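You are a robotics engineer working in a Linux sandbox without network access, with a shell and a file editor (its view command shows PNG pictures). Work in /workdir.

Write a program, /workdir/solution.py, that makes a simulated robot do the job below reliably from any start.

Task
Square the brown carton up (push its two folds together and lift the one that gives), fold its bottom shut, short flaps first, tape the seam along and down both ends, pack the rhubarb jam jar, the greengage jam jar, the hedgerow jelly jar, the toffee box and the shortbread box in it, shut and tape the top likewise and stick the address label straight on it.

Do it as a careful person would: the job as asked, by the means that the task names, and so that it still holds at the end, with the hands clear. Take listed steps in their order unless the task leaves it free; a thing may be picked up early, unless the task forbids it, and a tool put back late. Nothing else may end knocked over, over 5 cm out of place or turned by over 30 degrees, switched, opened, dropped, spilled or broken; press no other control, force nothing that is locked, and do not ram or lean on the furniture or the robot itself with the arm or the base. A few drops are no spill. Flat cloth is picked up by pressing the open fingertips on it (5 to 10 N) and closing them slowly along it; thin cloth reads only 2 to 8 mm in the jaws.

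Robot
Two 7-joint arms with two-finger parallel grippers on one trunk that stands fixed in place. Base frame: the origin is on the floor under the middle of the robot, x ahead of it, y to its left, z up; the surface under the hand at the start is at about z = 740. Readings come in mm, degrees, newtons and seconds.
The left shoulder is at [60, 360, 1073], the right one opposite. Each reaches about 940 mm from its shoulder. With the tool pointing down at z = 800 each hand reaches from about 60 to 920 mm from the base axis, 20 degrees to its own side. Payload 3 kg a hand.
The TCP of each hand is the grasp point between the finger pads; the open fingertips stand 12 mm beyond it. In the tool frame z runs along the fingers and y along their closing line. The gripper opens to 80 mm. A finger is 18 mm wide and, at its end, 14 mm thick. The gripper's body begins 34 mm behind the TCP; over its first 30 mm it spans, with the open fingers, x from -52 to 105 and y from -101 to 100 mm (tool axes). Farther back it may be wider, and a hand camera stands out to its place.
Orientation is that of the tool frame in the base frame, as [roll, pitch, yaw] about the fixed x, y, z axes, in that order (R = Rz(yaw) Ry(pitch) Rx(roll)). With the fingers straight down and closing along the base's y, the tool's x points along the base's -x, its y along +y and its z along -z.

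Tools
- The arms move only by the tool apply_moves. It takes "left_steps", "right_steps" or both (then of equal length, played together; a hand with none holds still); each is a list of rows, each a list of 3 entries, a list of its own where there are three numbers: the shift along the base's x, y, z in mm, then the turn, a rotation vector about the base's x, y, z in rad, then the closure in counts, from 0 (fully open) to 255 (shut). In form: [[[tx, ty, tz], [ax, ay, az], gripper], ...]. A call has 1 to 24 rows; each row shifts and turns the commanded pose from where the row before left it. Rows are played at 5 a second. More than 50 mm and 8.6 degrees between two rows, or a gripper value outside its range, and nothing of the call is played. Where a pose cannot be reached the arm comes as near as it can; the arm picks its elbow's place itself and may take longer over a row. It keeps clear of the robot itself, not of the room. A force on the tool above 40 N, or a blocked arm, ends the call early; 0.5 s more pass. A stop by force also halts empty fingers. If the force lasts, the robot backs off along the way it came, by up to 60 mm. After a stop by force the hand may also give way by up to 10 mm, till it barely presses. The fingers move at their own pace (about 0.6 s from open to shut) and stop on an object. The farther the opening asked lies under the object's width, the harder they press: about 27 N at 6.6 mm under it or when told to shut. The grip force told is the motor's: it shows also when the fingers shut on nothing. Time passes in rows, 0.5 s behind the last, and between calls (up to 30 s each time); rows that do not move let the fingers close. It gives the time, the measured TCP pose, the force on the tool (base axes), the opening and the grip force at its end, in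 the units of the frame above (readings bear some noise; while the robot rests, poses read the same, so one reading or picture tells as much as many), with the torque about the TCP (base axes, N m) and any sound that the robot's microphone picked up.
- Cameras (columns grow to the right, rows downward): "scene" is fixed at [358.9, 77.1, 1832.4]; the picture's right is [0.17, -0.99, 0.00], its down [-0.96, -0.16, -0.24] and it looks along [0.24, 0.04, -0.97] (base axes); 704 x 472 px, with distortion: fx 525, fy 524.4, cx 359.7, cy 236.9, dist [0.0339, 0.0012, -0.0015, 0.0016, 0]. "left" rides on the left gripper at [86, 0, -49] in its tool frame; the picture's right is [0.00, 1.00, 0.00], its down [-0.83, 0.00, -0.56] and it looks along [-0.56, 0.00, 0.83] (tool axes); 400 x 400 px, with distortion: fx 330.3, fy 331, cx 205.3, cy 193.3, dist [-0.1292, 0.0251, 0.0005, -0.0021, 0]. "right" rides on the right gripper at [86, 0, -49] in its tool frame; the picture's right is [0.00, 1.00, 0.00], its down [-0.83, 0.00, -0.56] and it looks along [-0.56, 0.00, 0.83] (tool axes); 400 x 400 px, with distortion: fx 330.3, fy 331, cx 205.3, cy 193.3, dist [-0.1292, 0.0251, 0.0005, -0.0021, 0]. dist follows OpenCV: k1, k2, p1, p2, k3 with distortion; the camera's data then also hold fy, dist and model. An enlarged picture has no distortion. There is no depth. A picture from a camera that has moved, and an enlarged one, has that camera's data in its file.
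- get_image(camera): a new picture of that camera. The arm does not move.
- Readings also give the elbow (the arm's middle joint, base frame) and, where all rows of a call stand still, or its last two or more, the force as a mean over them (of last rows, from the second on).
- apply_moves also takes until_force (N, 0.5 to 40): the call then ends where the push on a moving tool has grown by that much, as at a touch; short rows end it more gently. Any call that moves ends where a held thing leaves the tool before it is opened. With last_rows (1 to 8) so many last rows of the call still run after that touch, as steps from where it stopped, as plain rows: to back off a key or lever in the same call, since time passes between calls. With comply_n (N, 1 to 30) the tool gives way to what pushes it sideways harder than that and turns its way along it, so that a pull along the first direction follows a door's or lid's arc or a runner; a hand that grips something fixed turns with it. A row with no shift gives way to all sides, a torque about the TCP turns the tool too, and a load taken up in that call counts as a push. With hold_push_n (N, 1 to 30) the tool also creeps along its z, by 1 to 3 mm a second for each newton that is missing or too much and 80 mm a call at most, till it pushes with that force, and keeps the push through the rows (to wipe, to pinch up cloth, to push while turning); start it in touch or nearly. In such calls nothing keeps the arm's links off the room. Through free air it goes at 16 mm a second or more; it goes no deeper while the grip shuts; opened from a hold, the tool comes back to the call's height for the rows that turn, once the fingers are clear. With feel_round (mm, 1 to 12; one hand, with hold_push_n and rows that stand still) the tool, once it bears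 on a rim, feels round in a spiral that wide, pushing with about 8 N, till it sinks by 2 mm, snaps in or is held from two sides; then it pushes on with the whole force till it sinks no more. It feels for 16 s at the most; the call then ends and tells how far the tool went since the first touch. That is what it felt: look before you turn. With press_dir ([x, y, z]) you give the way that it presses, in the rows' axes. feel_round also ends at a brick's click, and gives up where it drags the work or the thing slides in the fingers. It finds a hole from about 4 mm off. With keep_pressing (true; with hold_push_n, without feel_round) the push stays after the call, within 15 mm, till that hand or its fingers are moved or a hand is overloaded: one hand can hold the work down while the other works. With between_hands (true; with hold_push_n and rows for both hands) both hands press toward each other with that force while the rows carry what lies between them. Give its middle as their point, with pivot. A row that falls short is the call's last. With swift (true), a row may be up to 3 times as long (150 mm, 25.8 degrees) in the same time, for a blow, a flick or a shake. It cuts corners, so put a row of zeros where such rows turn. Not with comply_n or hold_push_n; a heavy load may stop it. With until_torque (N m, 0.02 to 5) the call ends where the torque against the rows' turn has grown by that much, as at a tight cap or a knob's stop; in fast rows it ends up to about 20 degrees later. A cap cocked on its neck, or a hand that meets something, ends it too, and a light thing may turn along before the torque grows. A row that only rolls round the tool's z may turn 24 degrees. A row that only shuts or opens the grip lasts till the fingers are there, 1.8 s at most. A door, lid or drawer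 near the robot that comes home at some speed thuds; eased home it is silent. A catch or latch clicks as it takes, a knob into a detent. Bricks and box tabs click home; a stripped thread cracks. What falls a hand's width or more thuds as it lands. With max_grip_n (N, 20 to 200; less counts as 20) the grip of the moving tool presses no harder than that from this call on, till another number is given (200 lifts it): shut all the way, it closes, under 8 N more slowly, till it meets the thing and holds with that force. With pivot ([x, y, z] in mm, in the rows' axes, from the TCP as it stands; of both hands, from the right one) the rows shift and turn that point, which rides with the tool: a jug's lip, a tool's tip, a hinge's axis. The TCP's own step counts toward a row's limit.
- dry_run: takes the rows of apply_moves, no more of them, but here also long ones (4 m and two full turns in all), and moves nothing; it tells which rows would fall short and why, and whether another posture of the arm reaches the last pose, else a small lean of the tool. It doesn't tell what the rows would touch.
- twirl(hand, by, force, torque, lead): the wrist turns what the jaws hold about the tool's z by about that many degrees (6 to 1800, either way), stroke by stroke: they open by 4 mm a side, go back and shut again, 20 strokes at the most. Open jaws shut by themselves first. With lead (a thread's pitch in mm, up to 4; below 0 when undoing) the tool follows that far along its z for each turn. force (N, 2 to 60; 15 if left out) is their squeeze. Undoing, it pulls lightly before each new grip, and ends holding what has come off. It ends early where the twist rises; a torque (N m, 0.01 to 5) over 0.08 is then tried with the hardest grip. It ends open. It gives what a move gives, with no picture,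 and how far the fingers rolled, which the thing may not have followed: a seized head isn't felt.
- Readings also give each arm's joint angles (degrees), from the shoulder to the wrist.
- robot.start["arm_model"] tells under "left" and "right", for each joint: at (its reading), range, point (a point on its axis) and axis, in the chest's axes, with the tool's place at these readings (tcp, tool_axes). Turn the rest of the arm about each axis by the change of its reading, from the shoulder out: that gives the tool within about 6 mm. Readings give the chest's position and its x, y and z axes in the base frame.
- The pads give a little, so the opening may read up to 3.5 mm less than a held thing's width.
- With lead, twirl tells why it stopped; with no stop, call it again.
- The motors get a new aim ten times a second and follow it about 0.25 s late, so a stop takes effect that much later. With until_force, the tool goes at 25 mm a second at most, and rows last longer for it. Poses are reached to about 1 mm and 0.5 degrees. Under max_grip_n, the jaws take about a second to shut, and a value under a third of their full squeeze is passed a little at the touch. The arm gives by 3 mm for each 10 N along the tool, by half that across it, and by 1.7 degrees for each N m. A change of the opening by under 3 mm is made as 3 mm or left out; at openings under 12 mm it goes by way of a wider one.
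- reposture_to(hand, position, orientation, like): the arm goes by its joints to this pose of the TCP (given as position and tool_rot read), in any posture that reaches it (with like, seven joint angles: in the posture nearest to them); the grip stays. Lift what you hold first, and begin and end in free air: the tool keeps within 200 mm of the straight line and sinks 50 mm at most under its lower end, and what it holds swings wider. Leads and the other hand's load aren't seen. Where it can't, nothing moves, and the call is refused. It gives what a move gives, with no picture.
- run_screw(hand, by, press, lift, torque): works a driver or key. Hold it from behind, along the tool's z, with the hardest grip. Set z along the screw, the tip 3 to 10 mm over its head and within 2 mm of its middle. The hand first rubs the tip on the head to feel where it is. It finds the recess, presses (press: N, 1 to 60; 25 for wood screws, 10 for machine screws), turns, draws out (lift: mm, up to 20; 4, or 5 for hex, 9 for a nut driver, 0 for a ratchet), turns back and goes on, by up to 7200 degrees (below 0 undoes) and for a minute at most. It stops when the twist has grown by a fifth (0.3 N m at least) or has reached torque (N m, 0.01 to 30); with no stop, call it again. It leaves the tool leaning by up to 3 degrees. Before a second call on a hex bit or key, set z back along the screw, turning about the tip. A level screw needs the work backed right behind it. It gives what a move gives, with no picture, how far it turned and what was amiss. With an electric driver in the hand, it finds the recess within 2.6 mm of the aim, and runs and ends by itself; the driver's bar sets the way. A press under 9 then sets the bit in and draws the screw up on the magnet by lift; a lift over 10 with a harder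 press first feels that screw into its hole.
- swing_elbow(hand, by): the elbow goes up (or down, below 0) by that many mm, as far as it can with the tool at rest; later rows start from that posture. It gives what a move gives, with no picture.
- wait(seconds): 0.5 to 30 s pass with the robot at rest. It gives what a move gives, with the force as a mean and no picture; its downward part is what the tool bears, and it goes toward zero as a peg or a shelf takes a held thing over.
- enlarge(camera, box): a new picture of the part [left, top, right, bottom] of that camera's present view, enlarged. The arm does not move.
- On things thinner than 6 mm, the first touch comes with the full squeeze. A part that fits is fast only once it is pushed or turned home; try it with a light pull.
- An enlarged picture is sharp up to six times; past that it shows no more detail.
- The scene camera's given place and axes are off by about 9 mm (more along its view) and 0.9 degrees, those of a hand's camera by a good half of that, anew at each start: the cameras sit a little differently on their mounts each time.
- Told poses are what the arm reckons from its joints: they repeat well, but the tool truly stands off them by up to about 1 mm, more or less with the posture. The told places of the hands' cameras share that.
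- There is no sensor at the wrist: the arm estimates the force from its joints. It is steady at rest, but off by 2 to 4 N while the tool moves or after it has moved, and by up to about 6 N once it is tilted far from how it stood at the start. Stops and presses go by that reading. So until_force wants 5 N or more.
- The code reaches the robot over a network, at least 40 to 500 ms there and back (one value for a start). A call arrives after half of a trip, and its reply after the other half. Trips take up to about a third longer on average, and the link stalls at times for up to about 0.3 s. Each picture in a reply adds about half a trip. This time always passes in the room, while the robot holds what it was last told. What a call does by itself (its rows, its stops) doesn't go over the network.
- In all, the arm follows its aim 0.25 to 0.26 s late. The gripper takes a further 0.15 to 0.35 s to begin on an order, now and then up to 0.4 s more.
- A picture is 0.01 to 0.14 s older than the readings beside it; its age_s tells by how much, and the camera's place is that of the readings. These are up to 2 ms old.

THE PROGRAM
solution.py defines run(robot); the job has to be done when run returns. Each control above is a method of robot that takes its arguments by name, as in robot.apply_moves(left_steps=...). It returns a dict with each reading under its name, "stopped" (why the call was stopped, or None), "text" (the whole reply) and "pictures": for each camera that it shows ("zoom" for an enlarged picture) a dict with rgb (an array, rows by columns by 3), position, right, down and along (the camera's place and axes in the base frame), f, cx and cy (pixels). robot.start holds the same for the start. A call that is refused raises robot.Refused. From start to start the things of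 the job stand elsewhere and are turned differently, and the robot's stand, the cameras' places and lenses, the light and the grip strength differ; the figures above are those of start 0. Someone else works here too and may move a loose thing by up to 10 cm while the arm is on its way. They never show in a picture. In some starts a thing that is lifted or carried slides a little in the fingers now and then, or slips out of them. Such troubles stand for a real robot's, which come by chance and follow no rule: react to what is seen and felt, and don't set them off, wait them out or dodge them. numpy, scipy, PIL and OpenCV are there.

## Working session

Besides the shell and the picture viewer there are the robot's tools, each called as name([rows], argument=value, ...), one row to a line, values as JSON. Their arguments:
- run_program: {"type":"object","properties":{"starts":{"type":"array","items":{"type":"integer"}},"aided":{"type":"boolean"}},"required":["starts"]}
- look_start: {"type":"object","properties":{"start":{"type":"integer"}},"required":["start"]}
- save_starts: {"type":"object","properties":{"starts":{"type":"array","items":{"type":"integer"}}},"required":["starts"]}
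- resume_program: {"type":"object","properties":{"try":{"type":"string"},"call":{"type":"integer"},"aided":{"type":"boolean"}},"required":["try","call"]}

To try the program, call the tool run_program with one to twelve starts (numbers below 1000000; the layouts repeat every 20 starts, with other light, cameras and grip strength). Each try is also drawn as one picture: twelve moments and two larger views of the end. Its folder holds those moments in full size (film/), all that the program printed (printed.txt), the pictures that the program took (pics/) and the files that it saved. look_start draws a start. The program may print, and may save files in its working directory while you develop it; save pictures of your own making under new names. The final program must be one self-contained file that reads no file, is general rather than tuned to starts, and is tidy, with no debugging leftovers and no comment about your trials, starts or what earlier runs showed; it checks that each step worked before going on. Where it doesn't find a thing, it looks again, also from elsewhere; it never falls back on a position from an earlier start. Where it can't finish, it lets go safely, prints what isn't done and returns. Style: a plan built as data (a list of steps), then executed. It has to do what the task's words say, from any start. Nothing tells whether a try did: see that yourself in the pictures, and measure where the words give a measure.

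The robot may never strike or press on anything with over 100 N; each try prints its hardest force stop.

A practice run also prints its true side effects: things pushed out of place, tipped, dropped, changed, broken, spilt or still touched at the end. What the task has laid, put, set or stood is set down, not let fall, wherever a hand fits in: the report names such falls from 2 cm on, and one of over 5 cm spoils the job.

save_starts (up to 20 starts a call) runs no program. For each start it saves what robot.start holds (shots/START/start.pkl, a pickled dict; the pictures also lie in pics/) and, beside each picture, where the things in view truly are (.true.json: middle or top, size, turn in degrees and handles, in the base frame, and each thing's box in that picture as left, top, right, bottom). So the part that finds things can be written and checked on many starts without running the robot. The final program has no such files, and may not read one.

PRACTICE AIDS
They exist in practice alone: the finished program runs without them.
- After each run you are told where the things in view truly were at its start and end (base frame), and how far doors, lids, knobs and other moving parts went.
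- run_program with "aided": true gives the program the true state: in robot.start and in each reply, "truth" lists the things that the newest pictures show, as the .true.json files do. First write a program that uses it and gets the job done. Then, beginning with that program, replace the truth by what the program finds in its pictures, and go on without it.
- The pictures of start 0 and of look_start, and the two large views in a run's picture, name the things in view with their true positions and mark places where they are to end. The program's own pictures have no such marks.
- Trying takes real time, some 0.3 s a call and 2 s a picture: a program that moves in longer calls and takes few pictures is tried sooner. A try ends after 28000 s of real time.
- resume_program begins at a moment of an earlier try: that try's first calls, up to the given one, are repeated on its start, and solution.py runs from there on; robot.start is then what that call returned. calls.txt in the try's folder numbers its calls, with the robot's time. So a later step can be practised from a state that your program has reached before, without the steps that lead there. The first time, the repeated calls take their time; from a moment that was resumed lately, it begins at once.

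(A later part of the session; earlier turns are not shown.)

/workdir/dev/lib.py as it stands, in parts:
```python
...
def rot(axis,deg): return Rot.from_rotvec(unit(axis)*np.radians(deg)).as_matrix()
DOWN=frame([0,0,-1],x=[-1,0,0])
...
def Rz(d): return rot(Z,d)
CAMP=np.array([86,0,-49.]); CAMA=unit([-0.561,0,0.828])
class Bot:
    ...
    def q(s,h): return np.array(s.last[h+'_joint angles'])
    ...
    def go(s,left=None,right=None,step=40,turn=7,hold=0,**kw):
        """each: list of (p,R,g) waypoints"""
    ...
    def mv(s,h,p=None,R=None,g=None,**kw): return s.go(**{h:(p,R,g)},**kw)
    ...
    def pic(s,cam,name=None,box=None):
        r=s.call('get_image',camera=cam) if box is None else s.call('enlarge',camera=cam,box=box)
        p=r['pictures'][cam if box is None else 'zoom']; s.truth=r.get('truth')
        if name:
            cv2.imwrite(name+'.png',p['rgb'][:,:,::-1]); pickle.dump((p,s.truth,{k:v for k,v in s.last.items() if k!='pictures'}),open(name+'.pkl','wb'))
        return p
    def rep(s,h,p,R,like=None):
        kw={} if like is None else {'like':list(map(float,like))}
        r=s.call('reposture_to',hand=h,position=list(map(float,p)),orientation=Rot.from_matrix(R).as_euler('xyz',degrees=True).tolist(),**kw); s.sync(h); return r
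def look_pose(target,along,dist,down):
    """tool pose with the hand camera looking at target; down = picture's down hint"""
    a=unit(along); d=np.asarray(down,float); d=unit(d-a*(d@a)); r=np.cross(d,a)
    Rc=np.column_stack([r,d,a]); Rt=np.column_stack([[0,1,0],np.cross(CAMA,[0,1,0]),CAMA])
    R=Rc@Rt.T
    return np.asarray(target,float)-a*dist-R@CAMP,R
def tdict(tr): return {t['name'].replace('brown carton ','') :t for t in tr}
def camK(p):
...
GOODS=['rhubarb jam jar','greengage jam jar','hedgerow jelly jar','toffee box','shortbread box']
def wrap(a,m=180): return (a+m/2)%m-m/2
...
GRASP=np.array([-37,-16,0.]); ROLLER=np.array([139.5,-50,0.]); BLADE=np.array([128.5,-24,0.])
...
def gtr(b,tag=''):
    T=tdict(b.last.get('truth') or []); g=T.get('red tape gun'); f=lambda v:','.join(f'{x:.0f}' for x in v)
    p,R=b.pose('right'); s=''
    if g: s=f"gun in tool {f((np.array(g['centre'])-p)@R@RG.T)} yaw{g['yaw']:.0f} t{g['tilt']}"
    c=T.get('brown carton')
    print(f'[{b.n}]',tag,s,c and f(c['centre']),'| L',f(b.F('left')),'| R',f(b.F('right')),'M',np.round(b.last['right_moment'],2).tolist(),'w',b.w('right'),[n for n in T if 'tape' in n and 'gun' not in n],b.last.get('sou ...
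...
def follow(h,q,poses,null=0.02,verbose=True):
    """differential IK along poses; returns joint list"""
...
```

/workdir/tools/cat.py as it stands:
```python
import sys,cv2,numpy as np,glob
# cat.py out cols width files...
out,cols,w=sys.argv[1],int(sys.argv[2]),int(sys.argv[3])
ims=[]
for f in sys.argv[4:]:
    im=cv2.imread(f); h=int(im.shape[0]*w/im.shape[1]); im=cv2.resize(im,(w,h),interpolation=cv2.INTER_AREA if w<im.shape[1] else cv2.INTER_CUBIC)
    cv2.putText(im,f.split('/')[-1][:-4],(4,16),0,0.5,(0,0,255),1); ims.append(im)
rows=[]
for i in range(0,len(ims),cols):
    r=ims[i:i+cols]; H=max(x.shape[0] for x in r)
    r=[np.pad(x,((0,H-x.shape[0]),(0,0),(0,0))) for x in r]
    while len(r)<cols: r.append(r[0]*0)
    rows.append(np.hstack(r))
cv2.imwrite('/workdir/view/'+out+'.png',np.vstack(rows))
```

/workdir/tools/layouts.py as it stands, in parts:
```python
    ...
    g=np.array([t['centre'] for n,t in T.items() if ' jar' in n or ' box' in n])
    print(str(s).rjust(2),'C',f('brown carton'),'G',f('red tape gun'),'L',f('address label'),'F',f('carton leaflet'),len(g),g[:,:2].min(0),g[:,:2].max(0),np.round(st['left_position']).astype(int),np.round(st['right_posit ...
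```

```bash
cd /workdir; cat > /tmp/t.py <<'EOF'
import sys; sys.path.insert(0,'/workdir/dev')
from lib import *
for h,s in(('left',1),('right',-1)):
    a=np.radians(17); p,R=look_pose([370,s*230,1400],[np.sin(a),0,-np.cos(a)],0,[-1,0,0]); print(p,R.round(2))
    follow(h,[0,0,0,130,0,50,0],[(np.array([480,s*330,1050.]),DOWN),(p,R)])
EOF
python3 /tmp/t.py; python3 -c "
import pickle
s=pickle.load(open('/workdir/shots/0/start.pkl','rb'))
print(s.keys()); print(s['text'][:1500])"
```

```text
[ 354.2  230.  1302.3] [[ 0.6  0.   0.8]
 [ 0.  -1.   0. ]
 [ 0.8  0.  -0.6]]
l [ 480.  330. 1050.] q [  2 -21   2 144   1  57   3] err 0.0 m 30 elb [  26.  358. 1398.] wr [ 392.  335. 1257.]
l [ 354.  230. 1302.] q [  48  -68   -6  151  -45   61 -127] err 0.0 m 23 elb [-108.  560. 1269.] wr [ 160.  301. 1391.]
[ 354.2 -230.  1302.3] [[ 0.6  0.   0.8]
 [ 0.  -1.   0. ]
 [ 0.8  0.  -0.6]]
r [ 480. -330. 1050.] q [  2 -21   2 144   1  57   3] err 0.0 m 30 elb [  26. -358. 1398.] wr [ 392. -335. 1257.]
r [ 354. -230. 1302.] q [-71 -96  23 151  75  98 116] err 84.2 m 3 elb [ -15.  -45. 1115.] wr [ 170. -264. 1384.]
dict_keys(['stopped', 'text', 'clock', 'left_position', 'left_tool_rot', 'left_ft_force', 'left_moment', 'left_grip_width', 'left_grasp_force', 'left_joint angles', 'left_elbow', 'right_position', 'right_tool_rot', 'right_ft_force', 'right_moment', 'right_grip_width', 'right_grasp_force', 'right_joint angles', 'right_elbow', 'chest position', 'chest axes', 'pictures', 'arm_model'])
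clock: 0.0
left_position: [474.7, 384.2, 1071.9]
left_tool_rot: [-180.0, 0.0, 180.0]
left_ft_force: [0.0, 0.0, 0.0]
left_moment: [0.0, 0.0, 0.0]
left_grip_width: 80.1
left_grasp_force: 0.1
left_joint angles: [-4.6, -23.0, 1.2, 142.5, 0.5, 60.5, -3.8]
left_elbow: [13.0, 355.0, 1395.9]
right_position: [649.3, -40.4, 1020.4]
right_tool_rot: [180.0, 0.0, 180.0]
right_ft_force: [0.0, 0.0, 0.0]
right_moment: [0.0, 0.0, 0.0]
right_grip_width: 80.1
right_grasp_force: 0.0
right_joint angles: [24.0, 23.9, 5.3, 93.3, -2.4, 62.9, 29.9]
right_elbow: [243.0, -269.9, 1329.0]
chest position: [-0.0, 0.1, 1073.0]
chest axes: [[1.0, 0.0, 0.0], [0.0, 1.0, 0.0], [0.0, 0.0, 1.0]]
```

```bash
cd /workdir; sed -i 's/0,\[-1,0,0\])/0,[1,0,0])/' /tmp/t.py; python3 /tmp/t.py
cat > solution.py <<'EOF'
import sys; sys.path.insert(0,'/workdir/dev')
from lib import *
def run(robot):
    b=Bot(robot); b.g['left']=b.g['right']=0
    a=np.radians(17); S={h:look_pose([370,s*230,1400],[np.sin(a),0,-np.cos(a)],0,[1,0,0]) for h,s in(('left',1),('right',-1))}
    b.go(left=S['left'],right=S['right'],step=45)
    T={}
    for h in S: b.pic(h,'survey_'+h); T.update(tdict(b.truth))
    c=np.array(T['brown carton']['centre']); Q=Rz(T['brown carton']['yaw']+90); m=c+Q@[0,-80,0]; m[2]=745
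    b.rep('right',[450,-450,1150],DOWN,[0,0,0,130,0,50,0])
    for h,s in(('left',1),('right',-1)):
        b.rep(h,[450,s*300,1100],DOWN,[0,0,0,130,0,50,0])
        for i,(psi,ht,tl) in enumerate([(0,330,20),(-75*s,300,15),(-150 if s>0 else 100,330,25)]):
            R=Rz(psi)@rot(Y,tl)@DOWN; al=R@CAMA; p=m+al*(ht/al[2])-R@CAMP
            p[2]=max(p[2],1000)
            b.mv(h,p,R); b.pic(h,f'cal_{h}{i}'); print(h,i,p,b.q(h).round())
        b.mv(h,[480,s*300,1100],Rz(-60*s)@DOWN)
        if s>0:
            for n in GOODS[2:]:
                if n in T:
                    b.mv(h,np.r_[T[n]['centre'][:2],900],DOWN); b.pic(h,'good_'+n[:4])
            b.mv(h,[450,450,1150],DOWN)
    g=T['red tape gun']; p=np.array(g['centre'])+Rz(g['yaw'])@GRASP
    b.mv('right',p+[60,0,260],rot(Y,20)@DOWN); b.pic('right','gun0')
    b.mv('right',p+[0,0,110],Rz(g['yaw'])@DOWN); b.pic('right','gun1')
    c=np.array(T['address label']['centre'])
    b.mv('right',c+[-40,0,200],Rz(90)@DOWN); 
    b.go(right=look_pose(c,[0,.2,-1],240,[0,1,0])); b.pic('right','label0')
EOF
```

```text
[ 437.8  230.  1327.9] [[-1.   0.  -0.3]
 [ 0.   1.   0. ]
 [ 0.3  0.  -1. ]]
l [ 480.  330. 1050.] q [  2 -21   2 144   1  57   3] err 0.0 m 30 elb [  26.  358. 1398.] wr [ 392.  335. 1257.]
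l [ 438.  230. 1328.] q [  6 -13   8  92   7 117  16] err 0.0 m 62 elb [  68.  347. 1399.] wr [ 418.  254. 1550.]
[ 437.8 -230.  1327.9] [[-1.   0.  -0.3]
 [ 0.   1.   0. ]
 [ 0.3  0.  -1. ]]
r [ 480. -330. 1050.] q [  2 -21   2 144   1  57   3] err 0.0 m 30 elb [  26. -358. 1398.] wr [ 392. -335. 1257.]
r [ 438. -230. 1328.] q [  6 -13   8  92   7 117  16] err 0.0 m 62 elb [  68. -347. 1399.] wr [ 418. -254. 1551.]
```

run_program(starts=[0], aided=true)

```text
start 0: the program crashed; ended at 3 s after 3 calls; force stops 0; side effects: none; picture: runs/046_start0/film.png
truly, at the start (base frame, mm): brown carton middle [576.0, 115.0, 742.0], turned -75.0 degrees; rhubarb jam jar middle [629.0, 390.0, 771.0], turned -165.0 degrees; brown carton inside top [533.0, 103.0, 823.0], turned -75.0 degrees; greengage jam jar middle [727.0, 374.0, 771.0], turned -154.0 degrees; hedgerow jelly jar middle [596.0, 306.0, 771.0], turned 161.0 degrees; toffee box middle [701.0, 473.0, 770.0], turned -24.0 degrees; shortbread box middle [837.0, 418.0, 767.0], turned 154.0 degrees; address label middle [735.0, -370.0, 815.0], turned -90.0 degrees; brown carton back wall middle [617.0, -40.0, 751.0], turned to 178.0 degrees (shut 90.0, open 0.0); brown carton back top flap middle [705.0, -16.0, 751.0], turned to 0.0 degrees (shut 90.0, open 0.0); brown carton back bottom flap middle [529.0, -63.0, 751.0], turned to 0.0 degrees (shut 90.0, open 0.0); red tape gun middle [688.0, -204.0, 769.0], turned -2.0 degrees; brown carton front top flap middle [664.0, 138.0, 742.0], turned to 0.0 degrees (shut 90.0, open 0.0); brown carton left wall middle [567.0, 149.0, 748.0], turned to 2.0 degrees (shut 90.0, open 0.0); brown carton left top flap middle [651.0, 171.0, 748.0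], turned to 0.0 degrees (shut 90.0, open 0.0); brown carton front bottom flap middle [488.0, 91.0, 742.0], turned to 0.0 degrees (shut 90.0, open 0.0)
truly, at the end (base frame, mm): rhubarb jam jar middle [629.0, 390.0, 771.0], turned -165.0 degrees; brown carton inside top [533.0, 103.0, 823.0], turned -75.0 degrees; greengage jam jar middle [727.0, 374.0, 771.0], turned -154.0 degrees; hedgerow jelly jar middle [596.0, 306.0, 771.0], turned 161.0 degrees; toffee box middle [701.0, 473.0, 770.0], turned -24.0 degrees; shortbread box middle [837.0, 418.0, 767.0], turned 154.0 degrees; address label middle [735.0, -370.0, 815.0], turned -90.0 degrees
truly, parts that move: brown carton back wall turns from 90 (shut) to 0 (open) degrees: 178 at the start, 178 to 178 on the way, 178 at the end; brown carton back top flap turns from 90 (shut) to 0 (open) degrees: 0 at the start, 0 to 0 on the way, 0 at the end; brown carton back bottom flap turns from 90 (shut) to 0 (open) degrees: 0 at the start, 0 to 0 on the way, 0 at the end; brown carton front top flap turns from 90 (shut) to 0 (open) degrees: 0 at the start, 0 to 0 on the way, 0 at the end; brown carton left wall turns from 90 (shut) to 0 (open) degrees: 2 at the start, 2 to 2 on the way, 2 at the end; brown carton left top flap turns from 90 (shut) to 0 (open) degrees: 0 at the start, 0 to 0 on the way, 0 at the end; brown carton front bottom flap turns from 90 (shut) to 0 (open) degrees: 0 at the start, 0 to 0 on the way, 0 at the end
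Traceback (most recent call last):
  File "solution.py", line 9, in run
    c=np.array(T['brown carton']['centre']); Q=Rz(T['brown carton']['yaw']+90); m=c+Q@[0,-80,0]; m[2]=745
               ~^^^^^^^^^^^^^^^^
KeyError: 'brown carton'
```

```bash
cd /workdir; sed -i "s/    T={}$/    T=tdict(robot.start['truth']); pickle.dump(T,open('truth0.pkl','wb'))/" solution.py; sed -i "s/print(h,i,p,b.q(h).round())/print(h[0],i,b.q(h).round().astype(int),end=' ')/" solution.py; grep -n truth0 solution.py
```

```text
7:    T=tdict(robot.start['truth']); pickle.dump(T,open('truth0.pkl','wb'))
```

run_program(starts=[0], aided=true)

```text
start 0: the program ran to its end; ended at 53 s after 34 calls; force stops 0; side effects: none; picture: runs/047_start0/film.png
truly, at the start (base frame, mm): brown carton middle [576.0, 115.0, 742.0], turned -75.0 degrees; rhubarb jam jar middle [629.0, 390.0, 771.0], turned -165.0 degrees; brown carton inside top [533.0, 103.0, 823.0], turned -75.0 degrees; greengage jam jar middle [727.0, 374.0, 771.0], turned -154.0 degrees; hedgerow jelly jar middle [596.0, 306.0, 771.0], turned 161.0 degrees; toffee box middle [701.0, 473.0, 770.0], turned -24.0 degrees; shortbread box middle [837.0, 418.0, 767.0], turned 154.0 degrees; address label middle [735.0, -370.0, 815.0], turned -90.0 degrees; brown carton back wall middle [617.0, -40.0, 751.0], turned to 178.0 degrees (shut 90.0, open 0.0); brown carton back top flap middle [705.0, -16.0, 751.0], turned to 0.0 degrees (shut 90.0, open 0.0); brown carton back bottom flap middle [529.0, -63.0, 751.0], turned to 0.0 degrees (shut 90.0, open 0.0); red tape gun middle [688.0, -204.0, 769.0], turned -2.0 degrees; brown carton front top flap middle [664.0, 138.0, 742.0], turned to 0.0 degrees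 (shut 90.0, open 0.0); brown carton left wall middle [567.0, 149.0, 748.0], turned to 2.0 degrees (shut 90.0, open 0.0); brown carton left top flap middle [651.0, 171.0, 748.0], turned to 0.0 degrees (shut 90.0, open 0.0); brown carton front bottom flap middle [488.0, 91.0, 742.0], turned to 0.0 degrees (shut 90.0, open 0.0)
truly, at the end (base frame, mm): rhubarb jam jar middle [629.0, 390.0, 771.0], turned -165.0 degrees; brown carton inside top [533.0, 103.0, 823.0], turned -75.0 degrees; greengage jam jar middle [727.0, 374.0, 771.0], turned -154.0 degrees; hedgerow jelly jar middle [596.0, 306.0, 771.0], turned 161.0 degrees; toffee box middle [701.0, 473.0, 770.0], turned -24.0 degrees; shortbread box middle [837.0, 418.0, 767.0], turned 154.0 degrees; address label middle [735.0, -370.0, 815.0], turned -90.0 degrees; label feeder middle [761.0, -370.0, 777.0], turned -90.0 degrees; red tape gun middle [688.0, -204.0, 769.0], turned -2.0 degrees; brown carton right wall middle [626.0, -74.0, 745.0], turned to 2.0 degrees (shut 90.0, open 0.0); yellow t-shirt middle [981.0, -582.0, 772.0], its own corners (two of the hem, then the upper outer ends) [[985.0, -661.0, 741.0], [977.0, -589.0, 741.0], [1079.0, -533.0, 741.0], [904.0, -637.0, 741.0]], the middle of its top edge [1003.0, -498.0, 745.0], 20% lying open; brown carton right bottom flap middle [541.0, -96.0, 745.0], turned to -0.0 degrees (shut 90.0, open 0.0); brown carton back wall middle [617.0, -40.0, 751.0], turned to 178.0 degrees (shut 90.0, open 0.0); brown carton back top flap middle [705.0, -16.0, 751.0], turned to 0.0 degrees (shut 90.0, open 0.0); brown carton back bottom flap middle [529.0, -63.0, 751.0], turned to 0.0 degrees (shut 90.0, open 0.0)
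truly, parts that move: brown carton back wall turns from 90 (shut) to 0 (open) degrees: 178 at the start, 178 to 178 on the way, 178 at the end; brown carton back top flap turns from 90 (shut) to 0 (open) degrees: 0 at the start, 0 to 0 on the way, 0 at the end; brown carton back bottom flap turns from 90 (shut) to 0 (open) degrees: 0 at the start, 0 to 0 on the way, 0 at the end; brown carton front top flap turns from 90 (shut) to 0 (open) degrees: 0 at the start, 0 to 0 on the way, 0 at the end; brown carton left wall turns from 90 (shut) to 0 (open) degrees: 2 at the start, 2 to 2 on the way, 2 at the end; brown carton left top flap turns from 90 (shut) to 0 (open) degrees: 0 at the start, 0 to 0 on the way, 0 at the end; brown carton front bottom flap turns from 90 (shut) to 0 (open) degrees: 0 at the start, 0 to 0 on the way, 0 at the end; brown carton left bottom flap turns from 90 (shut) to 0 (open) degrees: 0 at the start, 0 to 0 on the way, 0 at the end
l 0 [19 26 12 92  5 80 29] l 1 [ 16  20  18 101 -17  72 -35] l 2 [ 13  14  24 115 -40  48 -88] r 0 [23 33 15 81  3 83 36] r 1 [ 20  28  22  90 -19  77 -28] r 2 [ 26  35  22  80 -32  84 -45]
```

```bash
cd /workdir; cd runs/047_start0; ls; python3 /workdir/tools/cat.py a 4 400 survey_left.png survey_right.png cal_left?.png cal_right?.png good_*.png gun?.png label0.png
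```

```text
cal_left0.pkl
cal_left0.png
cal_left1.pkl
cal_left1.png
cal_left2.pkl
cal_left2.png
cal_right0.pkl
cal_right0.png
cal_right1.pkl
cal_right1.png
cal_right2.pkl
cal_right2.png
calls.txt
film
film.png
good_hedg.pkl
good_hedg.png
good_shor.pkl
good_shor.png
good_toff.pkl
good_toff.png
gun0.pkl
gun0.png
gun1.pkl
gun1.png
label0.pkl
label0.png
pics
printed.txt
solution.py
survey_left.pkl
survey_left.png
survey_right.pkl
survey_right.png
truth0.pkl
```

View /workdir/view/a.png

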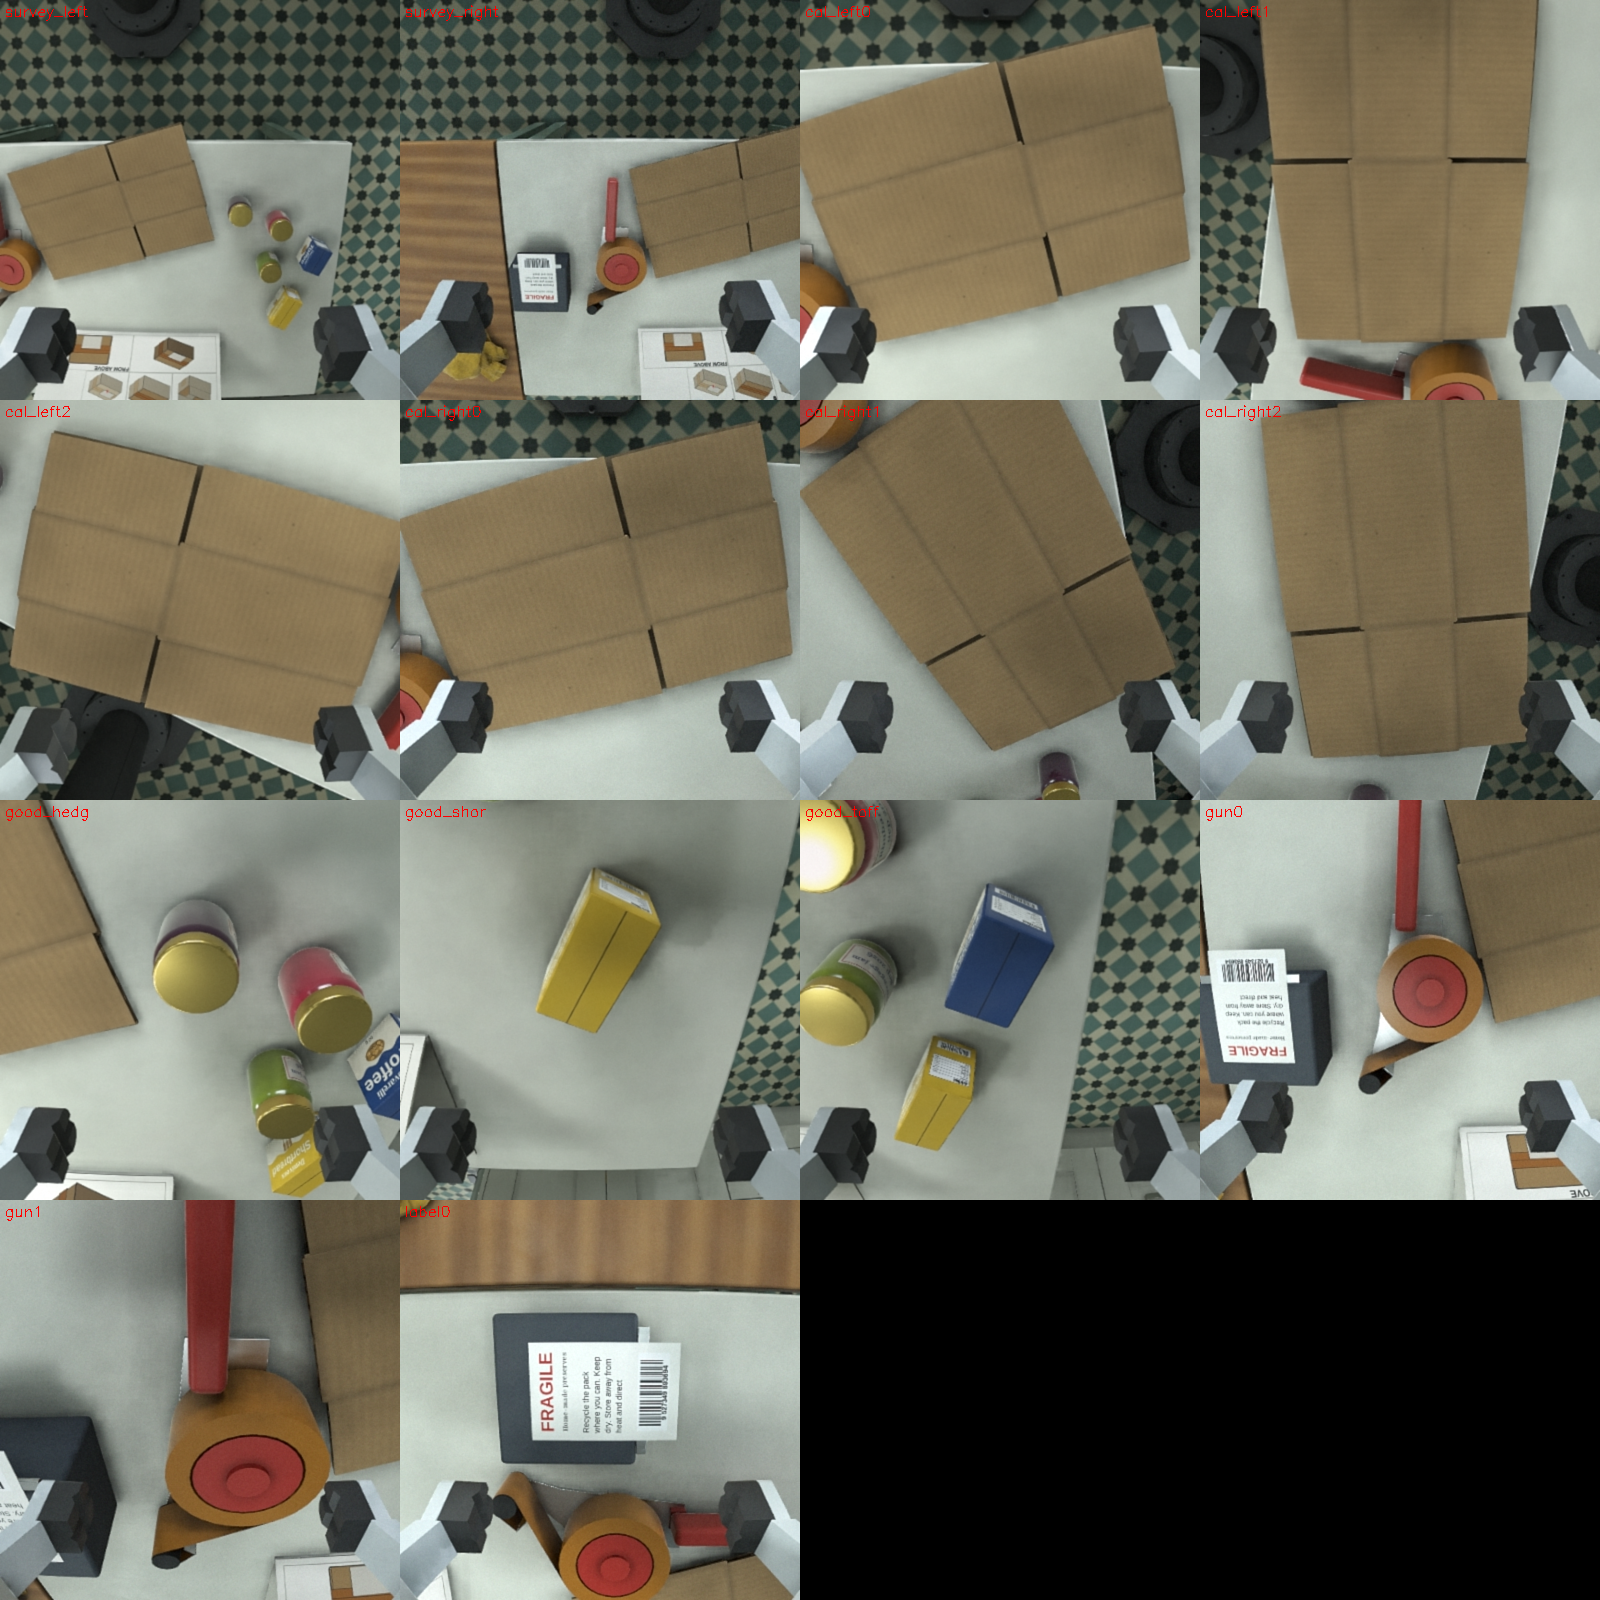

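```bash
cd /workdir; cat > solution.py <<'EOF'
import sys; sys.path.insert(0,'/workdir/dev')
from lib import *
def run(robot):
    b=Bot(robot); b.g['left']=b.g['right']=0
    T=tdict(robot.start['truth'])
    def pic(h,n):
        b.pic(h,n); T.update(tdict(b.truth))
    for i,(deg,x,z) in enumerate([(13,360,1400),(30,440,1330)]):
        a=np.radians(deg); S={h:look_pose([x,s*250,z],[np.sin(a),0,-np.cos(a)],0,[1,0,0]) for h,s in(('left',1),('right',-1))}
        b.go(left=S['left'],right=S['right'],step=45)
        for h in S: pic(h,f'survey_{h}{i}')
    pickle.dump(T,open('truth0.pkl','wb'))
    c=np.array(T['brown carton']['centre']); Q=Rz(T['brown carton']['yaw']+90); m=c+Q@[0,-80,0]; m[2]=745
    b.rep('right',[450,-450,1150],DOWN,[0,0,0,130,0,50,0])
    for h,s in(('left',1),('right',-1)):
        b.rep(h,[450,s*300,1100],DOWN,[0,0,0,130,0,50,0])
        for i,(psi,ht,tl) in enumerate([(0,380,15),(-90*s,380,12),(70*s,380,25)]):
            R=Rz(psi)@rot(Y,tl)@DOWN; al=R@CAMA; p=m+al*(ht/al[2])-R@CAMP
            if i==2: b.mv(h,R=Rz(0)@DOWN)
            b.mv(h,p,R); pic(h,f'cal_{h}{i}')
        b.mv(h,[480,s*300,1100],DOWN)
        if s>0:
            for n in GOODS:
                if n in T:
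                    b.mv(h,np.r_[T[n]['centre'][:2],900],Rz(wrap(T[n]['yaw']))@DOWN); pic(h,'good_'+n[:4])
            b.mv(h,[450,450,1150],DOWN)
    g=T['red tape gun']; p=np.array(g['centre'])+Rz(g['yaw'])@GRASP
    b.mv('right',p+[0,0,150],Rz(g['yaw'])@DOWN); pic('right','gun1')
    c=np.array(T['address label']['centre'])
    b.mv('right',c+[-40,0,200],Rz(90)@DOWN); 
    b.go(right=look_pose(c,[0,.2,-1],240,[0,1,0])); pic('right','label0')
    pickle.dump(T,open('truth1.pkl','wb'))
    b.go(left=([300,500,1200],rot(Y,-40)@DOWN),right=([300,-500,1200],rot(Y,-40)@DOWN)); b.pic('left')
EOF
```

```text
(no output)
```

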